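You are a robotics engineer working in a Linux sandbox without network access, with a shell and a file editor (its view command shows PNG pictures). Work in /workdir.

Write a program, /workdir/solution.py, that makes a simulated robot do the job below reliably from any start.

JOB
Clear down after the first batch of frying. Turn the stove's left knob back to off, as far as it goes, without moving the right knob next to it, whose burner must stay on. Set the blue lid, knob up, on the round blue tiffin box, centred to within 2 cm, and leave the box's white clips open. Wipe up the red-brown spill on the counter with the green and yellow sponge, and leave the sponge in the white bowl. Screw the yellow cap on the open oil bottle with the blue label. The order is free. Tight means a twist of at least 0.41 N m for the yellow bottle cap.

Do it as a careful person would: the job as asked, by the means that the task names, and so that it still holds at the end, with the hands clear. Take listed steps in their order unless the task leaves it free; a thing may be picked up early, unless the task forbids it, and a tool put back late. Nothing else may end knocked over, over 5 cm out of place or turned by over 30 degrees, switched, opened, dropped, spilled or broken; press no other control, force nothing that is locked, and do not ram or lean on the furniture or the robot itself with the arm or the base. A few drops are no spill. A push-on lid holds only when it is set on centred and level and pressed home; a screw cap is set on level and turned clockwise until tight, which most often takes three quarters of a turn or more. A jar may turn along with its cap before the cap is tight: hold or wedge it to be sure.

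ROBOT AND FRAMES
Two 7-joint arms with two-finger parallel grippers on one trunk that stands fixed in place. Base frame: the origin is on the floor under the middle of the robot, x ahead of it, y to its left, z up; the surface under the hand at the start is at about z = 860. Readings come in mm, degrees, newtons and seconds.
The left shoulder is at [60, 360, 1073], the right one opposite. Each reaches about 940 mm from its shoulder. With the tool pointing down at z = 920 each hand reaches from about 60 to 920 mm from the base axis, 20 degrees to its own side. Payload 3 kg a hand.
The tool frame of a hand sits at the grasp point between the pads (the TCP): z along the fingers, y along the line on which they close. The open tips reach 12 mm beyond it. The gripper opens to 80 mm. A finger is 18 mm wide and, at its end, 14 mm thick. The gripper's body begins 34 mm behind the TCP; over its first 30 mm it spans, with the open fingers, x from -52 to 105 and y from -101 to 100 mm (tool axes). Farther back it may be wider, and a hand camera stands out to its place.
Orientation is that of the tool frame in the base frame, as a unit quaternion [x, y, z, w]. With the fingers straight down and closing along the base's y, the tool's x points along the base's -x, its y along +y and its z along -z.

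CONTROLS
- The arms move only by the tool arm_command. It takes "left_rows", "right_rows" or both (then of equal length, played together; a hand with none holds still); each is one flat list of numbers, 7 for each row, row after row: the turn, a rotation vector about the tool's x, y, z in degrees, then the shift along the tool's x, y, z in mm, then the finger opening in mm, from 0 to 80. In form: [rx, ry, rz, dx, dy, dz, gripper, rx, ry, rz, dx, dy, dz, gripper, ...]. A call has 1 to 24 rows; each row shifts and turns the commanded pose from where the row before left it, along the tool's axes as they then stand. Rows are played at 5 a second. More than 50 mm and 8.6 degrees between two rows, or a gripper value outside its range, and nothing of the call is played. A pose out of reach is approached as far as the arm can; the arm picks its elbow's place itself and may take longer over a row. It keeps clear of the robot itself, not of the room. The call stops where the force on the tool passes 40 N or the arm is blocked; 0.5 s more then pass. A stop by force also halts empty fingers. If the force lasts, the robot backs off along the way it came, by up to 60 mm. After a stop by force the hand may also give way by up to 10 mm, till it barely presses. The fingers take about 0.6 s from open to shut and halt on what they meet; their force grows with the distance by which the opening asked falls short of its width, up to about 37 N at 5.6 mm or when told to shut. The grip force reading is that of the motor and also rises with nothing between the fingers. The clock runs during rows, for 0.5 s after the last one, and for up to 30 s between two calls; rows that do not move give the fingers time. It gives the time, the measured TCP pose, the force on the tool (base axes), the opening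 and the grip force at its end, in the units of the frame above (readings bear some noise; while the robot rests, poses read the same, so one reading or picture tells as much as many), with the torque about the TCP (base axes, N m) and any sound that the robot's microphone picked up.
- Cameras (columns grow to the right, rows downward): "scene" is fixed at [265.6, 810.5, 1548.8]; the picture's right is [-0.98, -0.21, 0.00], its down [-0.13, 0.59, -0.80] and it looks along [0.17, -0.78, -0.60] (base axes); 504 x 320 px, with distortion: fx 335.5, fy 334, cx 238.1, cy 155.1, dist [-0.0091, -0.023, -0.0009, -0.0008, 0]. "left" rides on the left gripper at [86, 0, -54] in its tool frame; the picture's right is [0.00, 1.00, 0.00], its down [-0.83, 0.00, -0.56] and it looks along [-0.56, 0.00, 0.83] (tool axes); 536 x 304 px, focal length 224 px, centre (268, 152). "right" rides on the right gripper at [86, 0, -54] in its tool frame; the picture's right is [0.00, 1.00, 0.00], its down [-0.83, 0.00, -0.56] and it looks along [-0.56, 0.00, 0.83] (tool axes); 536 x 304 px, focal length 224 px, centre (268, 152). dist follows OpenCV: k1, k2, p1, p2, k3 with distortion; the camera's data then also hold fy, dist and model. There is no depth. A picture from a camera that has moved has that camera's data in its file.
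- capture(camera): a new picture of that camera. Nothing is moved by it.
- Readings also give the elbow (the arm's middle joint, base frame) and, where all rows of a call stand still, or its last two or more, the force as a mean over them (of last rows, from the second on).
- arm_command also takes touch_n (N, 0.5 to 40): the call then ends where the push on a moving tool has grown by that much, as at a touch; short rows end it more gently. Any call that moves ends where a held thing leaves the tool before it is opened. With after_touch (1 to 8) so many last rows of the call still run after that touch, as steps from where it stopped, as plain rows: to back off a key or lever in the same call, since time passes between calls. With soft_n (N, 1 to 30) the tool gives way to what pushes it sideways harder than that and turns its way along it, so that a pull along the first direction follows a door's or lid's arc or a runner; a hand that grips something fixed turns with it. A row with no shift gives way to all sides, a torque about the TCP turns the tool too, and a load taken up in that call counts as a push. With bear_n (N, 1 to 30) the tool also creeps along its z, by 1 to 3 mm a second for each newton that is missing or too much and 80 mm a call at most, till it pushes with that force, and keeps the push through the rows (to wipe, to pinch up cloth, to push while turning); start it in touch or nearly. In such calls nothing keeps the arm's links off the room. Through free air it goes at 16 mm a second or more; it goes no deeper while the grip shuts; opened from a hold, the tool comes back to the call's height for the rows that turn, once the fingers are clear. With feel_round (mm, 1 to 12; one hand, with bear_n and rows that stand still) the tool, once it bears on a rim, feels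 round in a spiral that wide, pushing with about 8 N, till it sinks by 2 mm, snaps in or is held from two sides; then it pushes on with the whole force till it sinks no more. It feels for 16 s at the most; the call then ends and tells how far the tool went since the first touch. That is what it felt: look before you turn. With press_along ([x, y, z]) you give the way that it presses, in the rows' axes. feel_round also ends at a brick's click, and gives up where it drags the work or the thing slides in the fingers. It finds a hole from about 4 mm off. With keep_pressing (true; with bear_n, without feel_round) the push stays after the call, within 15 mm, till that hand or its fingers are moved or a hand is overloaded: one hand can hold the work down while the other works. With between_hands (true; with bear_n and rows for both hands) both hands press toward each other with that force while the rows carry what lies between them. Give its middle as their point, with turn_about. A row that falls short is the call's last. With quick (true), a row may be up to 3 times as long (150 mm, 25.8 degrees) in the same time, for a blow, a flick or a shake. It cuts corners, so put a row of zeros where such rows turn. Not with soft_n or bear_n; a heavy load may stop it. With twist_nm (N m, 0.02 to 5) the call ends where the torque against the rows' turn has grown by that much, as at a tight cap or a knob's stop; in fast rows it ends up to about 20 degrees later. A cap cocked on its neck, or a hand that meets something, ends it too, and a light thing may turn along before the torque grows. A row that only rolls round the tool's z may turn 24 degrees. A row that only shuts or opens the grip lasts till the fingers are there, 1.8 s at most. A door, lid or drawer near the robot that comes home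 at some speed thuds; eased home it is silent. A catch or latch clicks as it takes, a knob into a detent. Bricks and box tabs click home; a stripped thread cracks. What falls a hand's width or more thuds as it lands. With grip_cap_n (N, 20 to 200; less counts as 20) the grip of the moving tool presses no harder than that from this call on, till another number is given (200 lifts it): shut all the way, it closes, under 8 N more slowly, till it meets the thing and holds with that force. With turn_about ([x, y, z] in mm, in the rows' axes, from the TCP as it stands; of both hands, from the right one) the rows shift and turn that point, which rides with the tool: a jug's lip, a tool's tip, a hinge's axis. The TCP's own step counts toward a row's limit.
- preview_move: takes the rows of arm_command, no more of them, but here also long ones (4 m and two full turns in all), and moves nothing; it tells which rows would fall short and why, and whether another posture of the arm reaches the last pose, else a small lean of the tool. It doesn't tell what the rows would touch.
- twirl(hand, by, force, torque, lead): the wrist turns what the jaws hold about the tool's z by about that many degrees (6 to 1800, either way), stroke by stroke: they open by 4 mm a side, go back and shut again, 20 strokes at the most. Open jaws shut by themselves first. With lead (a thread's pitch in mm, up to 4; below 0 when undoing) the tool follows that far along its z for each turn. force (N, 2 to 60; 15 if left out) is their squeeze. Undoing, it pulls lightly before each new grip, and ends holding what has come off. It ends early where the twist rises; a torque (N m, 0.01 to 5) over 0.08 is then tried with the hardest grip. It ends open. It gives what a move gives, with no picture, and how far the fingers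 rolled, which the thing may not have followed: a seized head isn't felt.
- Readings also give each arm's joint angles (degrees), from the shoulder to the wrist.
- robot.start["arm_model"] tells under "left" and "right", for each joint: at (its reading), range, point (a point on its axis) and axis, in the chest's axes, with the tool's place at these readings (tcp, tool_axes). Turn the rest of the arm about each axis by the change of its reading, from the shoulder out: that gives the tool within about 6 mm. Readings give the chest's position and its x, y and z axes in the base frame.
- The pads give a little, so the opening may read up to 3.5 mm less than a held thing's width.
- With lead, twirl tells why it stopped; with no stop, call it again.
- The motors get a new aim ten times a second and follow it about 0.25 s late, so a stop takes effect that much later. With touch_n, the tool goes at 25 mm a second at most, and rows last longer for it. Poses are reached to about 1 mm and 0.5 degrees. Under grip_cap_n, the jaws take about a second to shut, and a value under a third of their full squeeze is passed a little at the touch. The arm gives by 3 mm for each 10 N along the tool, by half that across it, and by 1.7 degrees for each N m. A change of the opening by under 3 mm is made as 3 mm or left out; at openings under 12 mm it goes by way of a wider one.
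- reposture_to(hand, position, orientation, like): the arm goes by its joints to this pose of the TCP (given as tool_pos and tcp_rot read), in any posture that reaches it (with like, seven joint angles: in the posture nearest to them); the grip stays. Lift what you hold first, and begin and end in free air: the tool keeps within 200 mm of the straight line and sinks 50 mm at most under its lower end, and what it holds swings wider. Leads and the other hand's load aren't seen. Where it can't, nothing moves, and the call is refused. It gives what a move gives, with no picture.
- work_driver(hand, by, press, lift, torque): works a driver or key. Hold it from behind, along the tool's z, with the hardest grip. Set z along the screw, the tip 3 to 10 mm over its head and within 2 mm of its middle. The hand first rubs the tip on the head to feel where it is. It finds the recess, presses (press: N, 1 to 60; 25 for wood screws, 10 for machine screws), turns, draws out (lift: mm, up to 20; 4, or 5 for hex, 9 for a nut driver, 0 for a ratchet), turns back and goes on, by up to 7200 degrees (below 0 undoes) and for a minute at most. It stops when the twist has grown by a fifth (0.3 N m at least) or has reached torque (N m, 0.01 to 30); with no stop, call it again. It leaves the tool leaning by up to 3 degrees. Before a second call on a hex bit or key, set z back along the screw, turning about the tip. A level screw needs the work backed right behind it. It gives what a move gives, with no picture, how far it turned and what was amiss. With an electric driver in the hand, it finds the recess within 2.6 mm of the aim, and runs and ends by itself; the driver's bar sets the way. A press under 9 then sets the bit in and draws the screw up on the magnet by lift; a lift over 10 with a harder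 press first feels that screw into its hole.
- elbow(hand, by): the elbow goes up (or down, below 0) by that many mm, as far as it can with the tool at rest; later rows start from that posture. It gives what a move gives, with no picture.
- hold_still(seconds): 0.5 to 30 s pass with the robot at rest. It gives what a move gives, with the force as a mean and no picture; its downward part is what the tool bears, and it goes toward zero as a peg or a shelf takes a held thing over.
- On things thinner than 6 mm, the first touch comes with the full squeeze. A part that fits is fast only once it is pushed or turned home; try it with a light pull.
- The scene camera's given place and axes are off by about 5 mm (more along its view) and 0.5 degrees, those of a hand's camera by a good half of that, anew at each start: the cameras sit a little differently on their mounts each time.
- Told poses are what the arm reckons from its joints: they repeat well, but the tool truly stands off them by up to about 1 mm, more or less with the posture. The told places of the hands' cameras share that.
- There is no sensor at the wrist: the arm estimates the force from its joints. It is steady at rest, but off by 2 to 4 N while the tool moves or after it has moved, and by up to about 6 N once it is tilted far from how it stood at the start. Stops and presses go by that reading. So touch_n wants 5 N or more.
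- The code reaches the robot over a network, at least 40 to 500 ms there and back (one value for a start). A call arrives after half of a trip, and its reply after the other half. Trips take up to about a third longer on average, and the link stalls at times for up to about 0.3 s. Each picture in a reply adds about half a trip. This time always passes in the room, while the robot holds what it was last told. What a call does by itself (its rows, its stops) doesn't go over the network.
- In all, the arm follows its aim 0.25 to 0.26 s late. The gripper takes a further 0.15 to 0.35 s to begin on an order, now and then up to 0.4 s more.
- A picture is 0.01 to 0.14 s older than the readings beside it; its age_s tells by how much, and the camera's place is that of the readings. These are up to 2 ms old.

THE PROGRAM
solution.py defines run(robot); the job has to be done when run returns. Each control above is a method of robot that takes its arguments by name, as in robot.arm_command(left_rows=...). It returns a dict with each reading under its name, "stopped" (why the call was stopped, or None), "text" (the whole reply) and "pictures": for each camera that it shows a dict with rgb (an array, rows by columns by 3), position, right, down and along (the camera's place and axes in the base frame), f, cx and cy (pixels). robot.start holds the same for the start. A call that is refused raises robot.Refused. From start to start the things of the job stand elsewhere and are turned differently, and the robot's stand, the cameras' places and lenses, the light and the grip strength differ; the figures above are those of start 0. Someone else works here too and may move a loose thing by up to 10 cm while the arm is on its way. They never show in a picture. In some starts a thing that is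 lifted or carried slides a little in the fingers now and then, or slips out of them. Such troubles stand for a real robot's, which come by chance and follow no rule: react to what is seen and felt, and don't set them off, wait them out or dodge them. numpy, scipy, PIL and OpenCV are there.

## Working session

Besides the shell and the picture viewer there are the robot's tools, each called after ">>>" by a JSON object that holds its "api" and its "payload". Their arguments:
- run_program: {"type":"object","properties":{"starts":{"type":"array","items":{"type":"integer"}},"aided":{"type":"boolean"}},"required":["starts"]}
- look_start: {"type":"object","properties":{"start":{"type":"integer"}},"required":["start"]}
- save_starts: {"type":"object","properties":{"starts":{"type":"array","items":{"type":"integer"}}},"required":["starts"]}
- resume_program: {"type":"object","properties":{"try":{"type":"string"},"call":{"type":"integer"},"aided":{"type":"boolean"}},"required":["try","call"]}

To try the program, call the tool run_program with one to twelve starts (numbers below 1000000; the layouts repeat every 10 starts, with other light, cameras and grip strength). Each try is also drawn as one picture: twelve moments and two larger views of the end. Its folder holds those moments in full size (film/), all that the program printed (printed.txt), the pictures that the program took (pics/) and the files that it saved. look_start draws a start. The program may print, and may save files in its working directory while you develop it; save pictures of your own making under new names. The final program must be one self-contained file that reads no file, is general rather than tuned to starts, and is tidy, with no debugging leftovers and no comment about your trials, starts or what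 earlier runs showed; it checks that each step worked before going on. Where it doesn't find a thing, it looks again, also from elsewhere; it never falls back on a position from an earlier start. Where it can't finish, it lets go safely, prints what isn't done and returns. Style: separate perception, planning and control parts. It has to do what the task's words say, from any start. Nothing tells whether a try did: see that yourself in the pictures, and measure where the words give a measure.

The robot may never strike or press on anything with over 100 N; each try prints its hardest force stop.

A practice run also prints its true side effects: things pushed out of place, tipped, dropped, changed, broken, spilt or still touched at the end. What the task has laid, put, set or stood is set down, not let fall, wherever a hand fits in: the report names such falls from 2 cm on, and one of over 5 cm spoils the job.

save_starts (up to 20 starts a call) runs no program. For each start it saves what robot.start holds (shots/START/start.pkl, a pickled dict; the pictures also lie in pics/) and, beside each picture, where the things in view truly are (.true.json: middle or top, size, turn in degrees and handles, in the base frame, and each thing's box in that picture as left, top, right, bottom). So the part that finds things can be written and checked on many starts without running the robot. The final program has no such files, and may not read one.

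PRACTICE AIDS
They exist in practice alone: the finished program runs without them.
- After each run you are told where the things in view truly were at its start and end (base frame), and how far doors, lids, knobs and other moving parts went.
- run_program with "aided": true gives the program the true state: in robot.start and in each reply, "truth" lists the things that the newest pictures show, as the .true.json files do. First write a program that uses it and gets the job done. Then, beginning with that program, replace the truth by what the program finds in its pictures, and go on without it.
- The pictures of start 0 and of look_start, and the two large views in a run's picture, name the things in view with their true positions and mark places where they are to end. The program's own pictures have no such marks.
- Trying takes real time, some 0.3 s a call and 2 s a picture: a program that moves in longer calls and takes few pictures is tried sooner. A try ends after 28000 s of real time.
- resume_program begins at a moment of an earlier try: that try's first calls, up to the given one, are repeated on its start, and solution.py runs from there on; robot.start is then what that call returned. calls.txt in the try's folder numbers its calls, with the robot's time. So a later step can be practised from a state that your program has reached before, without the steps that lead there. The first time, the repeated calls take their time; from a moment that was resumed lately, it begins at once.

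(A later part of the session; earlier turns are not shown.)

View /workdir/runs/046_start320/film.png

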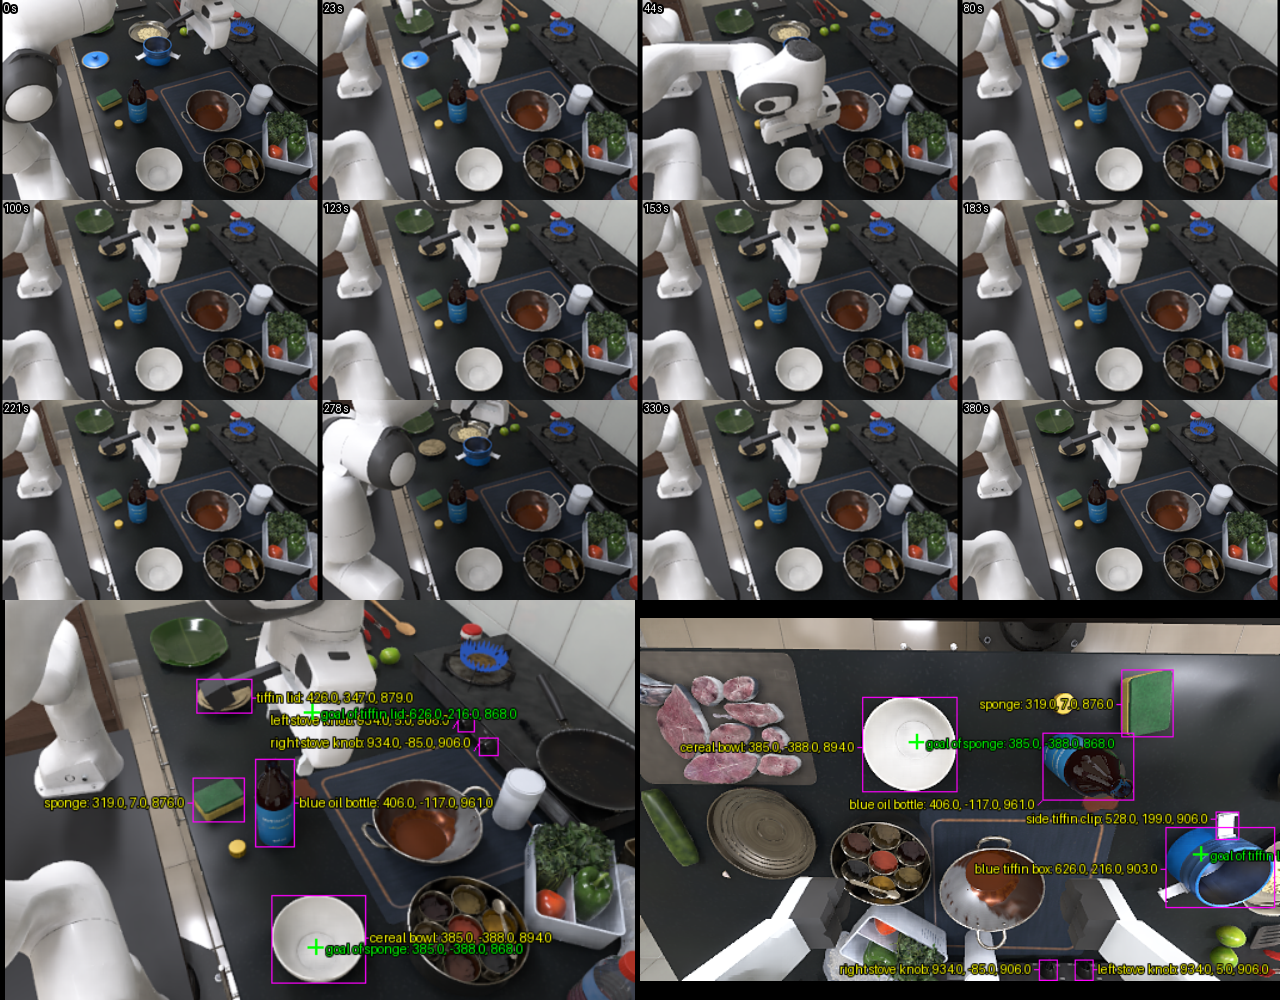

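View /workdir/runs/046_start323/film.png

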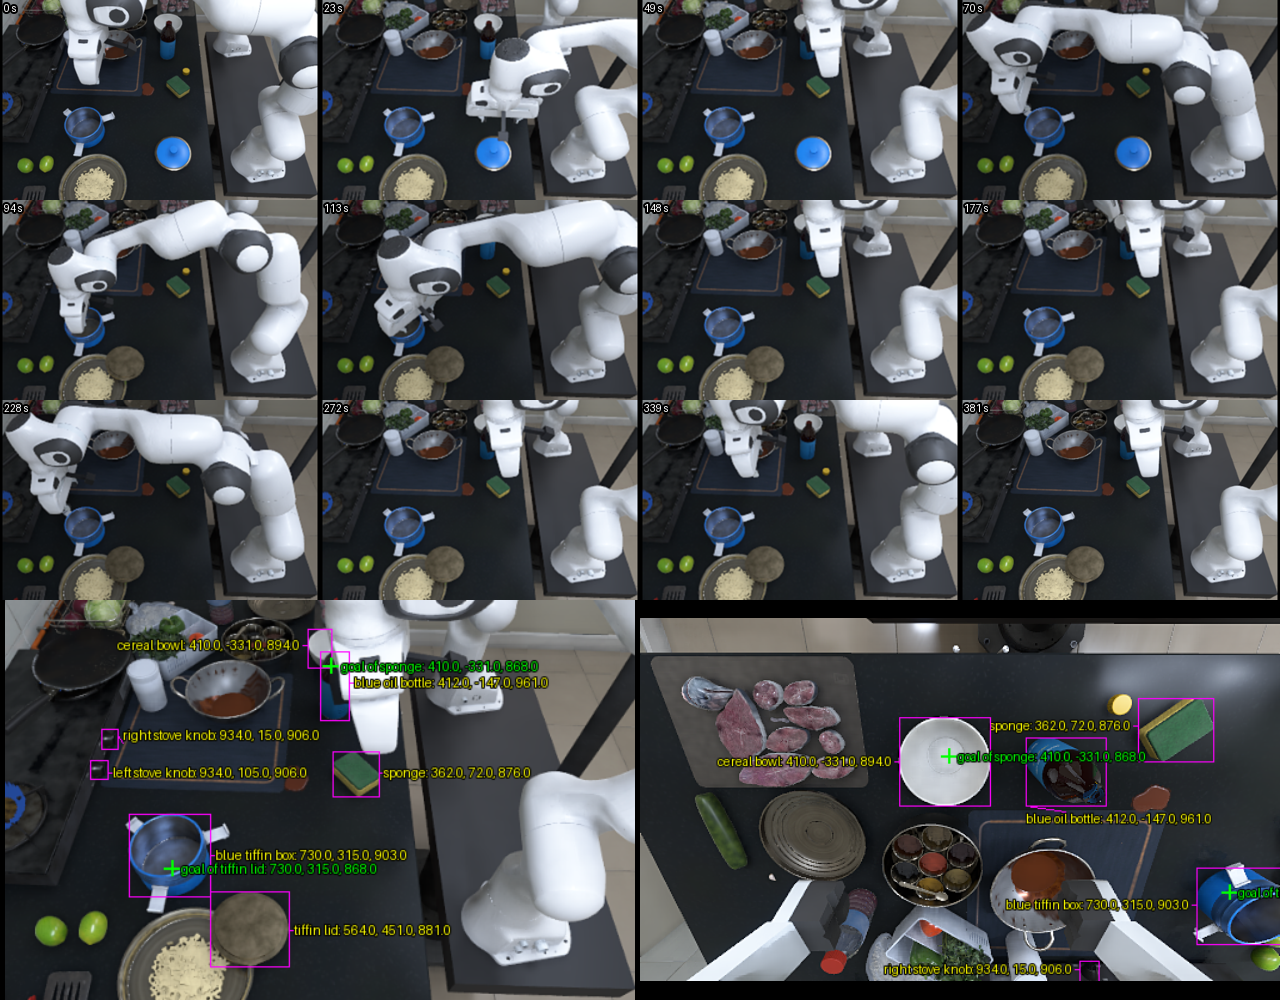

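```bash
cd /workdir; cat src/00_head.py src/10_geometry.py src/15_things.py src/20_view.py src/22_fit.py
```

```text
"""Clear down after frying: stove knob off, spill wiped, cap screwed on, lid on the tiffin box.

Parts: geometry, perception (pictures -> places), planning (places -> poses that are clear),
control (poses -> robot calls) and the job itself. Units are mm, degrees and newtons.
"""
import contextlib
import itertools
import re
from collections import namedtuple

import cv2
import numpy as np
from scipy import ndimage
from scipy.optimize import least_squares
from scipy.spatial.distance import cdist
from scipy.spatial.transform import Rotation

# ======================================================================================
# Geometry
# ======================================================================================

X, Y, Z = np.eye(3)
HANDS = ("left", "right")
Pose = namedtuple("Pose", "p R")


def unit(v):
    v = np.asarray(v, float)
    return v / np.linalg.norm(v)


def turn(axis, degrees):
    return Rotation.from_rotvec(unit(axis) * np.radians(degrees)).as_matrix()


def heading(degrees):
    return np.array([np.cos(np.radians(degrees)), np.sin(np.radians(degrees))])


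def bearing(v):
    return float(np.degrees(np.arctan2(v[1], v[0])))


def wrap(degrees, period=360.0):
    return (degrees + period / 2) % period - period / 2


def distance(a, b):
    return float(np.linalg.norm(np.subtract(a, b)))


def angle_between(R, other):
    return float(np.degrees(Rotation.from_matrix(R.T @ other).magnitude()))


def at(xy, z):
    return np.array([xy[0], xy[1], z], float)


def facing(yaw=0.0, pitch=0.0, roll=0.0):
    """Tool axes: fingers down with the camera toward the robot, then rolled about the
    fingers, pitched forward and yawed."""
    return turn(Z, yaw) @ turn(Y, -pitch) @ np.diag([-1.0, 1.0, -1.0]) @ turn(Z, roll)


def shifted(pose, by):
    return Pose(pose.p + by, pose.R)


def backed(pose, by):
    return Pose(pose.p - by * pose.R[:, 2], pose.R)


# ======================================================================================
# The things of the job: their shapes, with heights counted from where they stand
# ======================================================================================

Thing = namedtuple("Thing", "name p yaw lean", defaults=(np.zeros(2),))  # The lean is a level rotation vector.
Shape = namedtuple("Shape", "colour points fill posts")
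Post = namedtuple("Post", "radius height out toward", defaults=(0.0, 0.0))


def rings(*profile):
    """Points on level circles, each given by its radius and height."""
    return np.array([[*(r * heading(a)), h] for r, h in profile for a in range(0, 360, 6)])


def box_points(xs, ys, zs, spacing=14.0):
    """Points on the faces of a box."""
    axes = [np.linspace(a, b, 2 + int((b - a) / spacing)) for a, b in (xs, ys, zs)]
    grid = np.stack(np.meshgrid(*axes, indexing="ij"), -1)
    skin = np.ones(grid.shape[:3], bool)
    skin[1:-1, 1:-1, 1:-1] = False
    return grid[skin]


def slab(length, width, height, corner):
    """Points of a block with rounded upright edges."""
    inner = np.array([length / 2 - corner, width / 2 - corner])
    return np.array([[*(inner * np.sign(heading(a)) + corner * heading(a)), h]
                     for h in (0, height) for a in np.arange(7.5, 360, 15)])


CLIPS = np.array([0, 124, 236])  # The directions in which the box's open clips stand out.
CLIP_POSTS = [Post(radius, 61, out, clip + aside)
              for clip in CLIPS for radius, out, aside in ((20, 92, 0), (11, 113, -3.5), (11, 113, 3.5))]

# The points span the coloured part, of which at least the share "fill" shows that colour.
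# The posts are upright cylinders that together enclose the whole thing.
SHAPES = {
    "box": Shape("blue", rings((68.2, 2), (70.7, 85.3)), 0.05, [Post(70, 86)] + CLIP_POSTS),
    "lid": Shape("blue", rings((61, 10.8)), 0.8, [Post(70, 19), Post(15, 38)]),
    "bottle": Shape("blue", rings((36.4, 7.3), (36.4, 115.6)), 0.7,
                    [Post(36, 135), Post(32, 156), Post(26, 172), Post(17, 207)]),
    "cap": Shape("yellow", rings((16.6, 1), (16.6, 16.4)), 0.75, [Post(17, 17)]),
    "sponge": Shape("sponge", slab(92, 64, 32, 6), 0.75, [Post(37, 32, out) for out in (-22, 0, 22)]),
    "bowl": Shape("white", rings((30, 0), (56, 25), (67, 46), (74.4, 68.2)), 0.88, [Post(75, 68)]),
}


def height_of(name):
    return max(post.height for post in SHAPES[name].posts)


def radius_of(name):
    return max(post.out + post.radius for post in SHAPES[name].posts)


def tipping(thing):
    return Rotation.from_rotvec(at(thing.lean, 0), degrees=True).as_matrix()


def set_out(points, thing):
    return points @ (tipping(thing) @ turn(Z, thing.yaw)).T + thing.p


def posts_of(thing):
    """The place, radius and top of each post."""
    return [(thing.p[:2] + post.out * heading(thing.yaw + post.toward), post.radius, thing.p[2] + post.height)
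            for post in SHAPES[thing.name].posts]


def hulls(thing):
    """Convex sets of points that together enclose the thing."""
    if thing.name == "sponge":
        return [set_out(box_points((-46, 46), (-32, 32), (0, 32)), thing)]
    return [set_out(rings((radius, 0), (radius, height))[::2] + at(out * heading(toward), 0), thing)
            for radius, height, out, toward in SHAPES[thing.name].posts]


def bulk(thing):
    return np.vstack(hulls(thing))


# ======================================================================================
# Perception: one picture
# ======================================================================================

def colour_mask(rgb, colour):
    hue, saturation, value = cv2.split(cv2.cvtColor(rgb.astype(np.float32) / 255, cv2.COLOR_RGB2HSV))
    chroma = saturation * value
    dark = np.percentile(value, 25)

    def hued(low, high, least_saturation, least_chroma):
        return (wrap(hue - (low + high) / 2) ** 2 < ((high - low) / 2) ** 2) \
            & (saturation > least_saturation) & (chroma > least_chroma)

    if colour == "blue":
        return hued(190, 232, 0.52, 0.10) | hued(190, 232, 0.3, 0.2)
    if colour == "yellow":
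        return hued(34, 62, 0.4, 0.11) | hued(34, 62, 0.22, 0.2)
    if colour == "sponge":
        return hued(34, 66, 0.35, 0.10) | hued(104, 170, 0.25, 0.045)
    if colour == "brown":
        return hued(6, 26, 0.33, 0.09)
    if colour == "white":
        return (saturation < 0.24) & (value > min(2.4 * dark, 0.42))
    bare = (value < 2.4 * dark) & ((saturation < 0.3) | hued(200, 240, 0, 0) & (saturation < 0.52))
    # Glare fades into the dark counter without an edge.
    smooth, count = ndimage.label(ndimage.gaussian_gradient_magnitude(np.log(value + 0.1), 1.2) < 0.045)
    mostly_bare = np.r_[False, ndimage.mean(bare, smooth, range(1, count + 1)) > 0.6]
    return bare | mostly_bare[smooth] & (saturation < 0.3)


def remounted(camera, mount):
    """The camera's true pose: the told one, shifted and turned (degrees) in its own axes."""
    return Pose(camera.p + camera.R @ mount[:3], camera.R @ Rotation.from_rotvec(mount[3:], degrees=True).as_matrix())


def sample(image, pixels):
    return ndimage.map_coordinates(image, [pixels[..., 1], pixels[..., 0]], order=1, cval=0.0)


class View:
    """A picture with its camera. The covers are convex sets of points that hide what lies behind them."""

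    def __init__(self, picture, mount, covers=()):
        self.rgb = np.asarray(picture["rgb"], np.uint8)
        self.focal = np.array([picture["f"], picture.get("fy", picture["f"])])
        self.middle = np.array([picture["cx"], picture["cy"]]) - 0.5
        if picture.get("dist") is not None:
            lens = np.vstack([np.c_[np.diag(self.focal), self.middle], Z])
            self.rgb = cv2.undistort(self.rgb, lens, np.array(picture["dist"]))
        axes = np.column_stack([picture[k] for k in ("right", "down", "along")])
        self.told = Pose(np.array(picture["position"], float), Rotation.from_matrix(axes).as_matrix())
        self.camera = remounted(self.told, mount)
        self.masks = {}
        hidden = np.zeros(self.rgb.shape[:2], bool)
        for cover in covers:
            hidden |= self.silhouette(cover)
        self.open = ndimage.binary_erosion(~hidden, iterations=3).astype(np.float32)

    def project(self, points, camera=None):
        camera = camera or self.camera
        local = (points - camera.p) @ camera.R
        return self.middle + self.focal * local[..., :2] / np.maximum(local[..., 2:], 5.0)

    def on_level(self, pixel, z):
        """The point of that height that the pixel shows; None if its ray does not go down to it."""
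        ray = self.camera.R @ np.r_[(pixel - self.middle) / self.focal, 1.0]
        return self.camera.p + ray * (z - self.camera.p[2]) / ray[2] if ray[2] < -0.15 else None

    def silhouette(self, points):
        image = np.zeros(self.rgb.shape[:2], np.uint8)
        hull = cv2.convexHull(np.clip(self.project(points), -4000, 4000).round().astype(np.int32))
        return cv2.fillConvexPoly(image, hull, 1) > 0

    def mask(self, colour):
        """How much each pixel is of that colour, from 0 to 1."""
        if colour not in self.masks:
            mask = colour_mask(cv2.GaussianBlur(self.rgb, (0, 0), 0.6), colour).astype(np.float32)
            mask = cv2.morphologyEx(mask, cv2.MORPH_CLOSE, np.ones((3, 3)))
            self.masks[colour] = cv2.GaussianBlur(mask, (0, 0), 0.7)
        return self.masks[colour]

    def read(self, image, points):
        """The image's values where the points show, and whether they do show."""
        pixels = self.project(points)
        return sample(image, pixels), sample(self.open, pixels) > 0.99


# ======================================================================================
# Perception: things, found by laying their outlines on the edges of their colours
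# ======================================================================================

Edges = namedtuple("Edges", "points pixels normals shown")
Sighting = namedtuple("Sighting", "thing support view edges")
Calibration = namedtuple("Calibration", "mount counter misfit")
OUTLINE_POINTS = 96
MOUNT_SPREAD = np.array([1.0, 1.0, 2.5, 0.12, 0.12, 0.12])


def outline(view, thing):
    """Points of the thing, in its own axes, evenly spread round the edge of its coloured part."""
    points = SHAPES[thing.name].points
    if thing.name == "bottle":
        toward = view.camera.p[:2] - thing.p[:2]
        radius, (low, high) = points[0, 0], points[[0, -1], 2]
        half = np.degrees(np.arccos(min(1.0, radius / np.linalg.norm(toward))))
        arc = bearing(toward) - thing.yaw + np.linspace(-half, half, 25)
        loop = np.array([[*(radius * heading(a)), h] for h, way in ((low, arc), (high, arc[::-1])) for a in way])
    else:
        loop = points[cv2.convexHull(view.project(set_out(points, thing)).astype(np.float32), returnPoints=False)[:, 0]]
    if cv2.contourArea(view.project(set_out(loop, thing)).astype(np.float32), oriented=True) < 0:
        loop = loop[::-1]
    loop = np.vstack([loop, loop[:1]])
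    length = np.r_[0, np.cumsum(np.linalg.norm(np.diff(view.project(set_out(loop, thing)), axis=0), axis=1))]
    steps = np.linspace(0, length[-1], OUTLINE_POINTS, endpoint=False)
    return np.column_stack([np.interp(steps, length, column) for column in loop.T])


def nearest_edges(view, thing, reach):
    """For each point of the outline that shows, the nearest place within reach where the colour ends."""
    points = outline(view, thing)
    pixels = view.project(set_out(points, thing))
    along = np.roll(pixels, -1, 0) - np.roll(pixels, 1, 0)
    normals = np.c_[along[:, 1], -along[:, 0]] / (np.linalg.norm(along, axis=1)[:, None] + 1e-9)
    offsets = np.arange(-np.ceil(reach), np.ceil(reach) + 1)
    probes = pixels[:, None] + offsets[:, None] * normals[:, None]
    level, shows = sample(view.mask(SHAPES[thing.name].colour), probes) - 0.5, sample(view.open, probes) > 0.99
    ends = (level[:, :-1] > 0) & (level[:, 1:] <= 0) & shows[:, :-1] & shows[:, 1:]
    where = np.where(ends, offsets[:-1] + level[:, :-1] / np.maximum(level[:, :-1] - level[:, 1:], 1e-6), np.inf)
    where = where[np.arange(len(where)), np.abs(where).argmin(1)]
    found = np.isfinite(where)
    return Edges(points[found], pixels[found] + where[found, None] * normals[found], normals[found],
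                 int((found | shows[:, len(offsets) // 2]).sum()))


def misses(view, thing, edges, camera=None):
    """How far, in pixels, each edge lies outside the thing's outline."""
    return ((edges.pixels - view.project(set_out(edges.points, thing), camera)) * edges.normals).sum(1)


def apparent_radius(view, thing):
    return np.sqrt(cv2.contourArea(view.project(set_out(outline(view, thing), thing)).astype(np.float32)) / np.pi)


def filling(view, thing):
    """How well the thing's colour fills its outline; it is over 1 for a thing that shows as it should."""
    inside = np.zeros(view.open.shape, np.uint8)
    cv2.fillPoly(inside, [view.project(set_out(outline(view, thing), thing)).round().astype(np.int32)], 1)
    shape, inside = SHAPES[thing.name], inside * view.open
    return (view.mask(shape.colour) * inside).sum() / (shape.fill * (inside.sum() + 1))


def fit(view, thing, any_height=False, least_shown=0.45):
    """Moves a guess until its outline lies on the edges in the picture; None if it does not fit.
    A guess that leans may do so at any height and slant."""
    leans = thing.lean.any()
    free = np.eye(6)[[True, True, any_height or leans, thing.name == "sponge", leans, leans]]

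    def moved(step):
        change = step[1:] @ free
        return Thing(thing.name, thing.p + change[:3], thing.yaw + change[3], thing.lean + change[4:])

    def cost(step):
        bleed = 0.9 + 0.9 * np.tanh(step[0])
        return np.r_[misses(view, moved(step), edges) - bleed, 2 * step[0], 0.02 * step[1:]]

    size = apparent_radius(view, thing)
    if not 3 < size < 400:
        return None
    for share in (0.5, 0.3, 0.15, 0.06):
        reach = max(3.5, share * size)
        edges = nearest_edges(view, thing, reach)
        if len(edges.points) < 16:
            return None
        solved = least_squares(cost, np.zeros(1 + len(free)), loss="cauchy", f_scale=reach / 3, ftol=1e-4)
        thing = moved(solved.x)
    close = (np.abs(solved.fun[:len(edges.points)]) < 1.0 + 0.03 * size).sum()
    if edges.shown < least_shown * OUTLINE_POINTS or close < 0.65 * edges.shown or filling(view, thing) < 1:
        return None
    return Sighting(thing, close / OUTLINE_POINTS, view, edges)


def patches(view, colour):
    """The middle and radius of each patch of that colour, and of each round swelling in one."""
    mask = (view.mask(colour) * view.open > 0.5).astype(np.uint8)
    for left, top, width, height, area in cv2.connectedComponentsWithStats(mask)[2][1:]:
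        if area > 30:
            yield np.array([left + width / 2, top + height / 2]), max(width, height) / 2
    depth = cv2.distanceTransform(mask, cv2.DIST_L2, 5)
    labels, count = ndimage.label((depth == ndimage.maximum_filter(depth, 25)) & (depth > 6))
    for row, column in ndimage.maximum_position(depth, labels, range(1, count + 1)):
        yield np.array([column, row], float), depth[row, column]


def guesses(view, name, z):
    """Where a thing standing at that height might be."""
    shape, places = SHAPES[name], []
    for pixel, radius in patches(view, shape.colour):
        middle = view.on_level(pixel, z + shape.points[:, 2].mean())
        if middle is None or any(distance(middle, place) < 8 for place in places):
            continue
        guess = Thing(name, at(middle, z), 0.0)
        if 0.5 < radius / (apparent_radius(view, guess) + 1e-6) < 2.6:
            places.append(middle)
            yield from (guess._replace(yaw=yaw) for yaw in ((0, 45, 90, 135) if name == "sponge" else (0,)))


def is_credible(view, thing):
    """The cap stands on the bare counter, unlike a cup of spice; the bowl is evenly bright, unlike a steel dish."""
    if thing.name == "cap":
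        bare, shows = view.read(view.mask("bare"), set_out(rings((radius_of("cap") + 22, 0)), thing))
        return bare[shows].sum() > 0.68 * shows.sum()
    if thing.name == "bowl":
        inside = view.silhouette(set_out(SHAPES["bowl"].points * (0.9, 0.9, 1), thing)) & (view.open > 0.5)
        dim, bright = np.percentile(view.rgb.max(-1)[inside], (15, 85)) if inside.any() else (0, 1)
        return dim > 0.62 * bright
    return True


def find(views, name, z, expected=None, **options):
    """The sightings of a thing that stands at height z. One that is expected is sought near its place only."""
    sightings = []
    for view in views:
        for guess in itertools.chain(guesses(view, name, z), [expected] if expected else []):
            if not expected or distance(guess.p[:2], expected.p[:2]) < 220:
                sightings.append(fit(view, guess, **options))
    return [seen for seen in sightings
            if seen and (expected or seen.support > 0.55) and is_credible(seen.view, seen.thing)]


def best_of(sightings):
    return max(sightings, key=lambda sighting: sighting.support, default=None)


def is_alike(thing, other):
    """Whether two estimates of a thing agree, but for small errors."""
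    return distance(thing.p, other.p) < 12 and distance(thing.lean, other.lean) < 8 \
        and abs(wrap(thing.yaw - other.yaw, 180)) < 10


def find_leaning_lid(views, box):
    """The lid where it has come to rest aslant on or against the box; None unless several views agree on that."""
    fits = [fit(view, guess._replace(lean=slant * heading(bearing(guess.p - box.p) + 90)))
            for view in views for guess in guesses(view, "lid", box.p[2] + 50) for slant in (-25, 20, 45, 70)
            if distance(guess.p, box.p) < 250]
    fits = list(filter(None, fits))
    groups = [{seen.view: seen for seen in fits if is_alike(seen.thing, first.thing)}.values() for first in fits]
    best = max(groups, key=lambda group: sum(seen.support ** 2 for seen in group), default=[])
    if len(best) < 2:
        return None
    p, lean = (np.median([getattr(seen.thing, field) for seen in best], axis=0) for field in ("p", "lean"))
    return Thing("lid", p, 0.0, lean) if np.linalg.norm(lean) > 6 else None


def clip_bearing(views, box):
    """How the box is turned, told by its white clips."""
    clip = np.array([[out, across, 48] for out in (92, 100, 108, 116) for across in (-12, -6, 0, 6, 12)])
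    points = np.array([set_out(clip, box._replace(yaw=yaw)) for yaw in range(360)])
    whiteness = np.zeros(360)
    for view in views:
        beside = view.mask("white") * view.open * ~view.silhouette(set_out(SHAPES["box"].points, box))
        white = view.read(beside, points)[0].mean(1)
        whiteness += white - np.maximum(np.roll(white, 20), np.roll(white, -20)).clip(0, white)
    return float(ndimage.gaussian_filter1d(sum(np.roll(whiteness, -turned) for turned in CLIPS), 1.0, mode="wrap").argmax())


def fit_mount(sightings, counter):
    """A camera's error on its mount, and the counter's height, from sightings of one thing from several sides."""
    first = sightings[0].thing

    def residuals(v):
        thing = first._replace(p=first.p + v[6:9])
        return [misses(s.view, thing, s.edges, remounted(s.view.told, v[:6])) - v[9] for s in sightings]

    def cost(v):
        return np.concatenate([*residuals(v), v[:6] / MOUNT_SPREAD, [(first.p[2] + v[8] - counter) / 2, v[9]]])

    v = least_squares(cost, np.zeros(10), loss="soft_l1", f_scale=2.0).x
    return Calibration(v[:6], first.p[2] + v[8], max(np.median(np.abs(r)) for r in residuals(v)))


def calibrate(sightings, counter):
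    """Like fit_mount, but one sighting may be left out. None if they do not agree, as when the thing was moved."""
    if len(sightings) < 4:
        return None
    best = fit_mount(sightings, counter)
    if best.misfit > 0.55 and len(sightings) > 5:
        best = min((fit_mount(some, counter) for some in itertools.combinations(sightings, len(sightings) - 1)),
                   key=lambda calibration: calibration.misfit)
    return best if best.misfit < 1.2 else None
```

```bash
cd /workdir; cat src/24_counter.py src/26_stove.py src/30_model.py
```

```text
# ======================================================================================
# Perception: the counter, seen as level maps
# ======================================================================================

class Chart:
    """A level grid of cells over a part of the counter."""

    def __init__(self, low, high, cell):
        self.low, self.cell = np.array(low, float), cell
        self.xy = np.stack(np.meshgrid(*[np.arange(a, b, cell) for a, b in zip(low, high)], indexing="ij"), -1)

    def points(self, z):
        return np.dstack([self.xy, np.full(self.xy.shape[:2], z)])

    def near(self, xy, radius):
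        return np.linalg.norm(self.xy - xy[:2], axis=-1) < radius

    def lookup(self, values, xy):
        return ndimage.map_coordinates(values, ((np.atleast_2d(xy)[:, :2] - self.low) / self.cell).T,
                                       order=1, mode="nearest")

    def room(self, taken):
        """Each cell's distance to the nearest taken cell."""
        return ndimage.distance_transform_edt(~taken) * self.cell if taken.any() else np.full(taken.shape, 1e3)


WORKSPACE = Chart((120, -650), (1000, 700), 3.0)
REACH = 920.0


def behind(view, things, points):
    """Which of the points lie in line with one of the things."""
    hidden = np.zeros(view.open.shape, bool)
    for hull in itertools.chain(*map(hulls, things)):
        hidden |= view.silhouette(hull)
    return view.read(ndimage.binary_dilation(hidden, iterations=3) * 1.0, points)[0] > 0


def votes(views, colour, z, things=()):
    """For each cell at that height: how many views show it in that colour, and how many show it at all."""
    agree, show = np.zeros((2, *WORKSPACE.xy.shape[:2]))
    for view in views:
        level, shows = view.read(view.mask(colour), WORKSPACE.points(z))
        shows &= ~behind(view, things, WORKSPACE.points(z))
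        agree += shows & (level > 0.5)
        show += shows
    return agree, show


def other_things(views, z, things):
    """The cells at that height that no view sees through to the bare counter, the things of the job apart."""
    bare, show = votes(views, "bare", z, things)
    taken = (bare == 0) & (show > 0)
    return ndimage.binary_opening(ndimage.binary_closing(taken, iterations=2), iterations=2)


def front_edge(views, counter):
    """How far ahead the bare counter begins."""
    bare, show = votes(views, "bare", counter)
    is_counter = bare.sum(1) > 0.7 * show.sum(1)
    return WORKSPACE.xy[np.argmax(ndimage.binary_opening(is_counter, iterations=3)), 0, 0]


def find_spill(views, counter, things):
    """The middle of the red-brown patch that lies flat on the bare counter, within reach; None if none shows."""
    brown, show = votes(views, "brown", counter, things)
    bare = votes(views, "bare", counter, things)[0]
    flat = (brown == show) & (show > 0) & WORKSPACE.near(np.zeros(2), REACH)
    labels, count = ndimage.label(ndimage.binary_opening(flat, iterations=3))
    best, best_score = None, 0.0
    for label in range(1, count + 1):
        patch = labels == label
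        away = WORKSPACE.room(patch)
        border = (away > 9) & (away < 24) & (show > 0)
        score = bare[border].sum() / (show[border].sum() + 1)
        if 700 < patch.sum() * WORKSPACE.cell ** 2 < 20000 and score > max(best_score, 0.78):
            best, best_score = WORKSPACE.xy[patch].mean(0), score
    return best


def find_stains(views, centre, counter, things):
    """The places round the centre that are redder than the counter; None if the views show too little of it."""
    chart = Chart(centre - 125, centre + 125, 1.5)
    points = chart.points(counter)
    red, shown, stained = np.zeros((3, *points.shape[:2]), bool)
    for view in views:
        rgb = cv2.GaussianBlur(view.rgb.astype(np.float32), (0, 0), 0.9)
        redness, shows = view.read((rgb[..., 0] - rgb[..., 1]) / (rgb[..., 1] + 15), points)
        shows &= chart.near(centre, 123) & ~behind(view, things, points)
        if shows.sum() > 1000:
            red |= shows & (redness > np.median(redness[shows]) + 0.17)
            shown |= shows
    labels, count = ndimage.label(red, np.ones((3, 3)))
    for label in range(1, count + 1):
        patch = labels == label
        # Patterns and other things run on out of the region; a stain ends inside it.
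        if patch.sum() > 3 and not (patch & ~chart.near(centre, 115)).any():
            stained |= patch
    return chart.xy[stained] if shown[chart.near(centre, 60)].mean() > 0.7 else None


def lies_in_bowl(view, bowl):
    """Whether a view from above shows the sponge, and shows it within the bowl's rim."""
    sponge = view.mask("sponge") * view.open
    rim, round_rim = (view.silhouette(set_out(rings((radius, height_of("bowl"))), bowl)) for radius in (75, 100))
    return sponge[rim].mean() > 0.12 and sponge[round_rim & ~rim].sum() < 0.1 * sponge[rim].sum()


# ======================================================================================
# Perception: the stove's knobs, which sit on an upright panel that faces the robot
# ======================================================================================

KNOB_SPACING = 90.0
BAR_STANDOFF = 25.0
BAR_AT_OFF = 120.0
# The white lettering and dots round a knob: to the right, up, width and height.
KNOB_MARKS = [(-30.5, 16.5, 11, 4.5), (-30.5, -16.5, 12, 4.5), (26.5, -19, 11, 4),
              (-20, 11.5, 2.5, 2.5), (-20, -11.5, 2.5, 2.5), (15, -18, 2.5, 2.5)]
PANEL_LEFT, PANEL_RIGHT, PANEL_HALF_HEIGHT = -48.0, 132.0, 23.0


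def panel_pattern(cell):
    """How the panel looks round its two knobs."""
    fine = 0.25
    right, up = np.meshgrid(np.arange(PANEL_LEFT, PANEL_RIGHT, fine),
                            np.arange(PANEL_HALF_HEIGHT, -PANEL_HALF_HEIGHT, -fine))
    pattern = np.zeros(right.shape, np.float32)
    for knob in (0, KNOB_SPACING):
        pattern[np.hypot(right - knob, up) < 20] = -0.35
        for r, u, width, height in KNOB_MARKS:
            pattern[(np.abs(right - knob - r) < width / 2) & (np.abs(up - u) < height / 2)] = 1.0
    return cv2.GaussianBlur(pattern, (0, 0), cell / fine * 0.8)[::int(cell / fine), ::int(cell / fine)]


def log_brightness(view):
    return np.log(view.rgb.astype(np.float32).mean(-1) + 12)


def match_panel(views, low, high, cell, depth_step):
    """The place within a box for the left knob's foot at which the views best show the panel, and how well."""
    pattern = panel_pattern(cell)
    y, z = np.meshgrid(np.arange(high[1] - PANEL_LEFT, low[1] - PANEL_RIGHT, -cell),
                       np.arange(high[2] + PANEL_HALF_HEIGHT, low[2] - PANEL_HALF_HEIGHT, -cell))
    images = [log_brightness(view) for view in views]
    best = (-1.0, None)
    for x in np.arange(low[0], high[0], depth_step):
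        score = 0.0
        for view, image in zip(views, images):
            level, shows = view.read(image, np.dstack([np.full(y.shape, x), y, z]))
            whole = cv2.matchTemplate(shows.astype(np.float32), np.ones_like(pattern), cv2.TM_CCORR) > 0.97 * pattern.size
            score = score + whole * cv2.matchTemplate(level.astype(np.float32), pattern, cv2.TM_CCOEFF_NORMED)
        row, column = np.unravel_index(np.argmax(score), score.shape)
        if score[row, column] / len(views) > best[0]:
            best = (score[row, column] / len(views), np.array([x, high[1] - column * cell, high[2] - row * cell]))
    return best


def find_left_knob(views, counter, expected=None):
    """Where the left knob's axis meets the panel; None if the views do not show both knobs."""
    if expected is None:
        expected = match_panel(views, (650, -400, counter + 20), (1100, 500, counter + 110), 2.0, 5.0)[1]
    score, knob = match_panel(views, expected - (12, 8, 8), expected + (12, 8, 8), 0.5, 1.0)
    return knob if score > 0.45 else None


def bar_angle(view, knob):
    """How far the knob's bar is turned clockwise from upright."""
    angles = np.arange(-45, 135, 1.5)
    along, across = np.meshgrid(np.arange(-13, 13.1, 1.0), np.arange(-6, 6.1, 0.5))
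    image, strength = log_brightness(view), []
    for angle in angles:
        points = np.dstack([np.full(along.shape, -BAR_STANDOFF), across, along]) @ turn(X, angle).T + knob
        strength.append((np.diff(np.median(view.read(image, points)[0], axis=1)) ** 2).sum())
    return float(angles[np.argmax(ndimage.gaussian_filter1d(strength, 1.5, mode="wrap"))])


# ======================================================================================
# Planning: the robot's body and what it has to keep clear of
# ======================================================================================

def specks(points):
    """The points as balls (x, y, z, radius) of no size."""
    return np.c_[points, np.zeros(len(points))]


HAND_BODY = np.vstack([
    specks(box_points((-20, 20), (-101, 101), (-100, -34))),
    specks(box_points((-52, -30), (-20, 20), (-84, -44))),
    [[92, 0, -66, 20], [65, 0, -78, 9], [45, 0, -88, 9]],
    [[0, 68, -126, 25], [0, -95, -113, 13], [0, -68, -118, 12]],
    [[32 * np.cos(a), 32 * np.sin(a), -116, 13] for a in np.arange(0, 6.2, 0.52)],
    [[0, 0, -z, 46] for z in (150, 175, 200, 225, 250)],
])


def finger_balls(gap):
    one = [[x, gap / 2 + y, z, 7] for x in (-3, 3) for y, z in ((7, 5), (8, -6), (14, -17), (19, -28))]
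    return np.vstack([one, np.multiply(one, [1, -1, 1, 1])])


def finger_hulls(gap):
    one = np.array([[x, gap / 2 + y, z] for x in (-10, 10) for y, z in ((0, 13), (15, 13), (5, -34), (30, -34))])
    return [one, one * [1, -1, 1]]


def placed(balls, pose):
    return np.c_[balls[:, :3] @ pose.R.T + pose.p, balls[:, 3]]


class ArmModel:
    """Forward and inverse kinematics of one arm, and its shape as a set of balls."""

    def __init__(self, start, hand):
        model = start["arm_model"][hand]
        chest_axes = np.array(start["chest axes"])
        self.rest = np.array(model["at"])
        self.limits = np.array(model["range"])
        self.points = np.array(model["point"]) @ chest_axes + start["chest position"]
        self.axes = np.array([unit(a) for a in np.array(model["axis"]) @ chest_axes])
        self.tool = Pose(np.array(model["tcp"]) @ chest_axes + start["chest position"],
                         Rotation.from_matrix((np.array(model["tool_axes"]) @ chest_axes).T).as_matrix())
        self.shoulder = self.points[0]

    def forward(self, q):
        steps = Rotation.from_rotvec(self.axes * np.radians(q - self.rest)[:, None]).as_matrix()
        R, t = np.eye(3), np.zeros(3)
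        points, axes = np.empty((7, 3)), np.empty((7, 3))
        for i, step in enumerate(steps):
            points[i], axes[i] = R @ self.points[i] + t, R @ self.axes[i]
            t = t + R @ (self.points[i] - step @ self.points[i])
            R = R @ step
        return Pose(R @ self.tool.p + t, R @ self.tool.R), points, axes

    def follow(self, pose, q):
        """Joint angles for a pose, reached from q with the third joint kept; None if there are none."""
        q = np.array(q, float)
        low, high = self.limits[:, 0] + 5, self.limits[:, 1] - 5
        low[3] = 38.0
        last = np.inf
        for i in range(40):
            now, points, axes = self.forward(q)
            miss = np.r_[(pose.p - now.p) / 300, Rotation.from_matrix(pose.R @ now.R.T).as_rotvec()]
            size = np.abs(miss).max()
            if size < 1e-3:
                return q
            if i > 8 and size > 0.98 * last:
                break
            last = size
            J = np.vstack([np.cross(axes, now.p - points).T / 300, axes.T])
            J[:, 2] = 0
            step = J.T @ np.linalg.solve(J @ J.T + 1e-4 * np.eye(6), miss)
            q = np.clip(q + np.degrees(step) * min(1, 0.5 / np.abs(step).max()), low, high)
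        return None

    def posture(self, pose, swivel=0.0):
        """Joint angles for a pose with the elbow up; None if it is out of reach that way."""
        reach = pose.p - 200 * pose.R[:, 2] - self.shoulder
        side = np.sign(self.axes[0, 2])
        q = np.array([side * bearing(reach), 10.0, swivel, 110.0, 0.0, 70.0, 0.0])
        for _ in range(2):
            now = self.forward(q)[0]
            tip = Rotation.align_vectors([pose.R[:, 2]], [now.R[:, 2]])[0].as_matrix()
            roll = bearing((pose.R.T @ tip @ now.R)[:, 0])
            spin = np.sign(self.forward(q)[2][6] @ now.R[:, 2])
            middle = self.limits[6].mean()
            q[6] = middle + wrap(q[6] - spin * roll - middle)
            found = self.follow(pose, q)
            if found is not None:
                return found
            q[[1, 3, 5]] = 40.0, 70.0, 50.0
        return None

    def links(self, q):
        """The balls of the upper arm, forearm and wrist."""
        pose, points, axes = self.forward(q)
        elbow, wrist, across = points[3], points[5], axes[5]
        back = axes[4] * np.sign(axes[4] @ (elbow - wrist))
        balls = [[*(points[1] + t * (points[2] - points[1])), 68] for t in (0.3, 0.55, 0.8)]
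        balls += [[*(elbow + t * axes[3]), 62] for t in (-50, 0, 50)]
        balls += [[*(wrist + b * back - s * across), r] for b, s, r in (
            (330, 0, 62), (280, 0, 60), (230, 0, 60), (185, 45, 54), (140, 75, 38), (100, 85, 38), (55, 90, 42),
            (0, 78, 56), (0, 35, 52), (0, -12, 54))]
        balls.append([*((wrist + pose.p - 207 * pose.R[:, 2]) / 2), 48])
        return np.array(balls)

    def trace(self, poses, swivel):
        """Joint angles for each of several poses that follow one another; None if one is out of reach."""
        joints = [self.posture(poses[0], swivel)]
        for pose in poses[1:]:
            if joints[-1] is not None:
                joints.append(self.follow(pose, joints[-1]))
        return None if joints[-1] is None else joints


def post_clearance(balls, xy, radius, top):
    """Least distance between a set of balls, or each of several sets, and an upright cylinder."""
    out = np.sqrt((balls[..., 0] - xy[0]) ** 2 + (balls[..., 1] - xy[1]) ** 2) - radius
    up = balls[..., 2] - top
    gap = np.where((out > 0) & (up > 0), np.sqrt(out ** 2 + up ** 2), np.maximum(out, up))
    return (gap - balls[..., 3]).min(-1)
```

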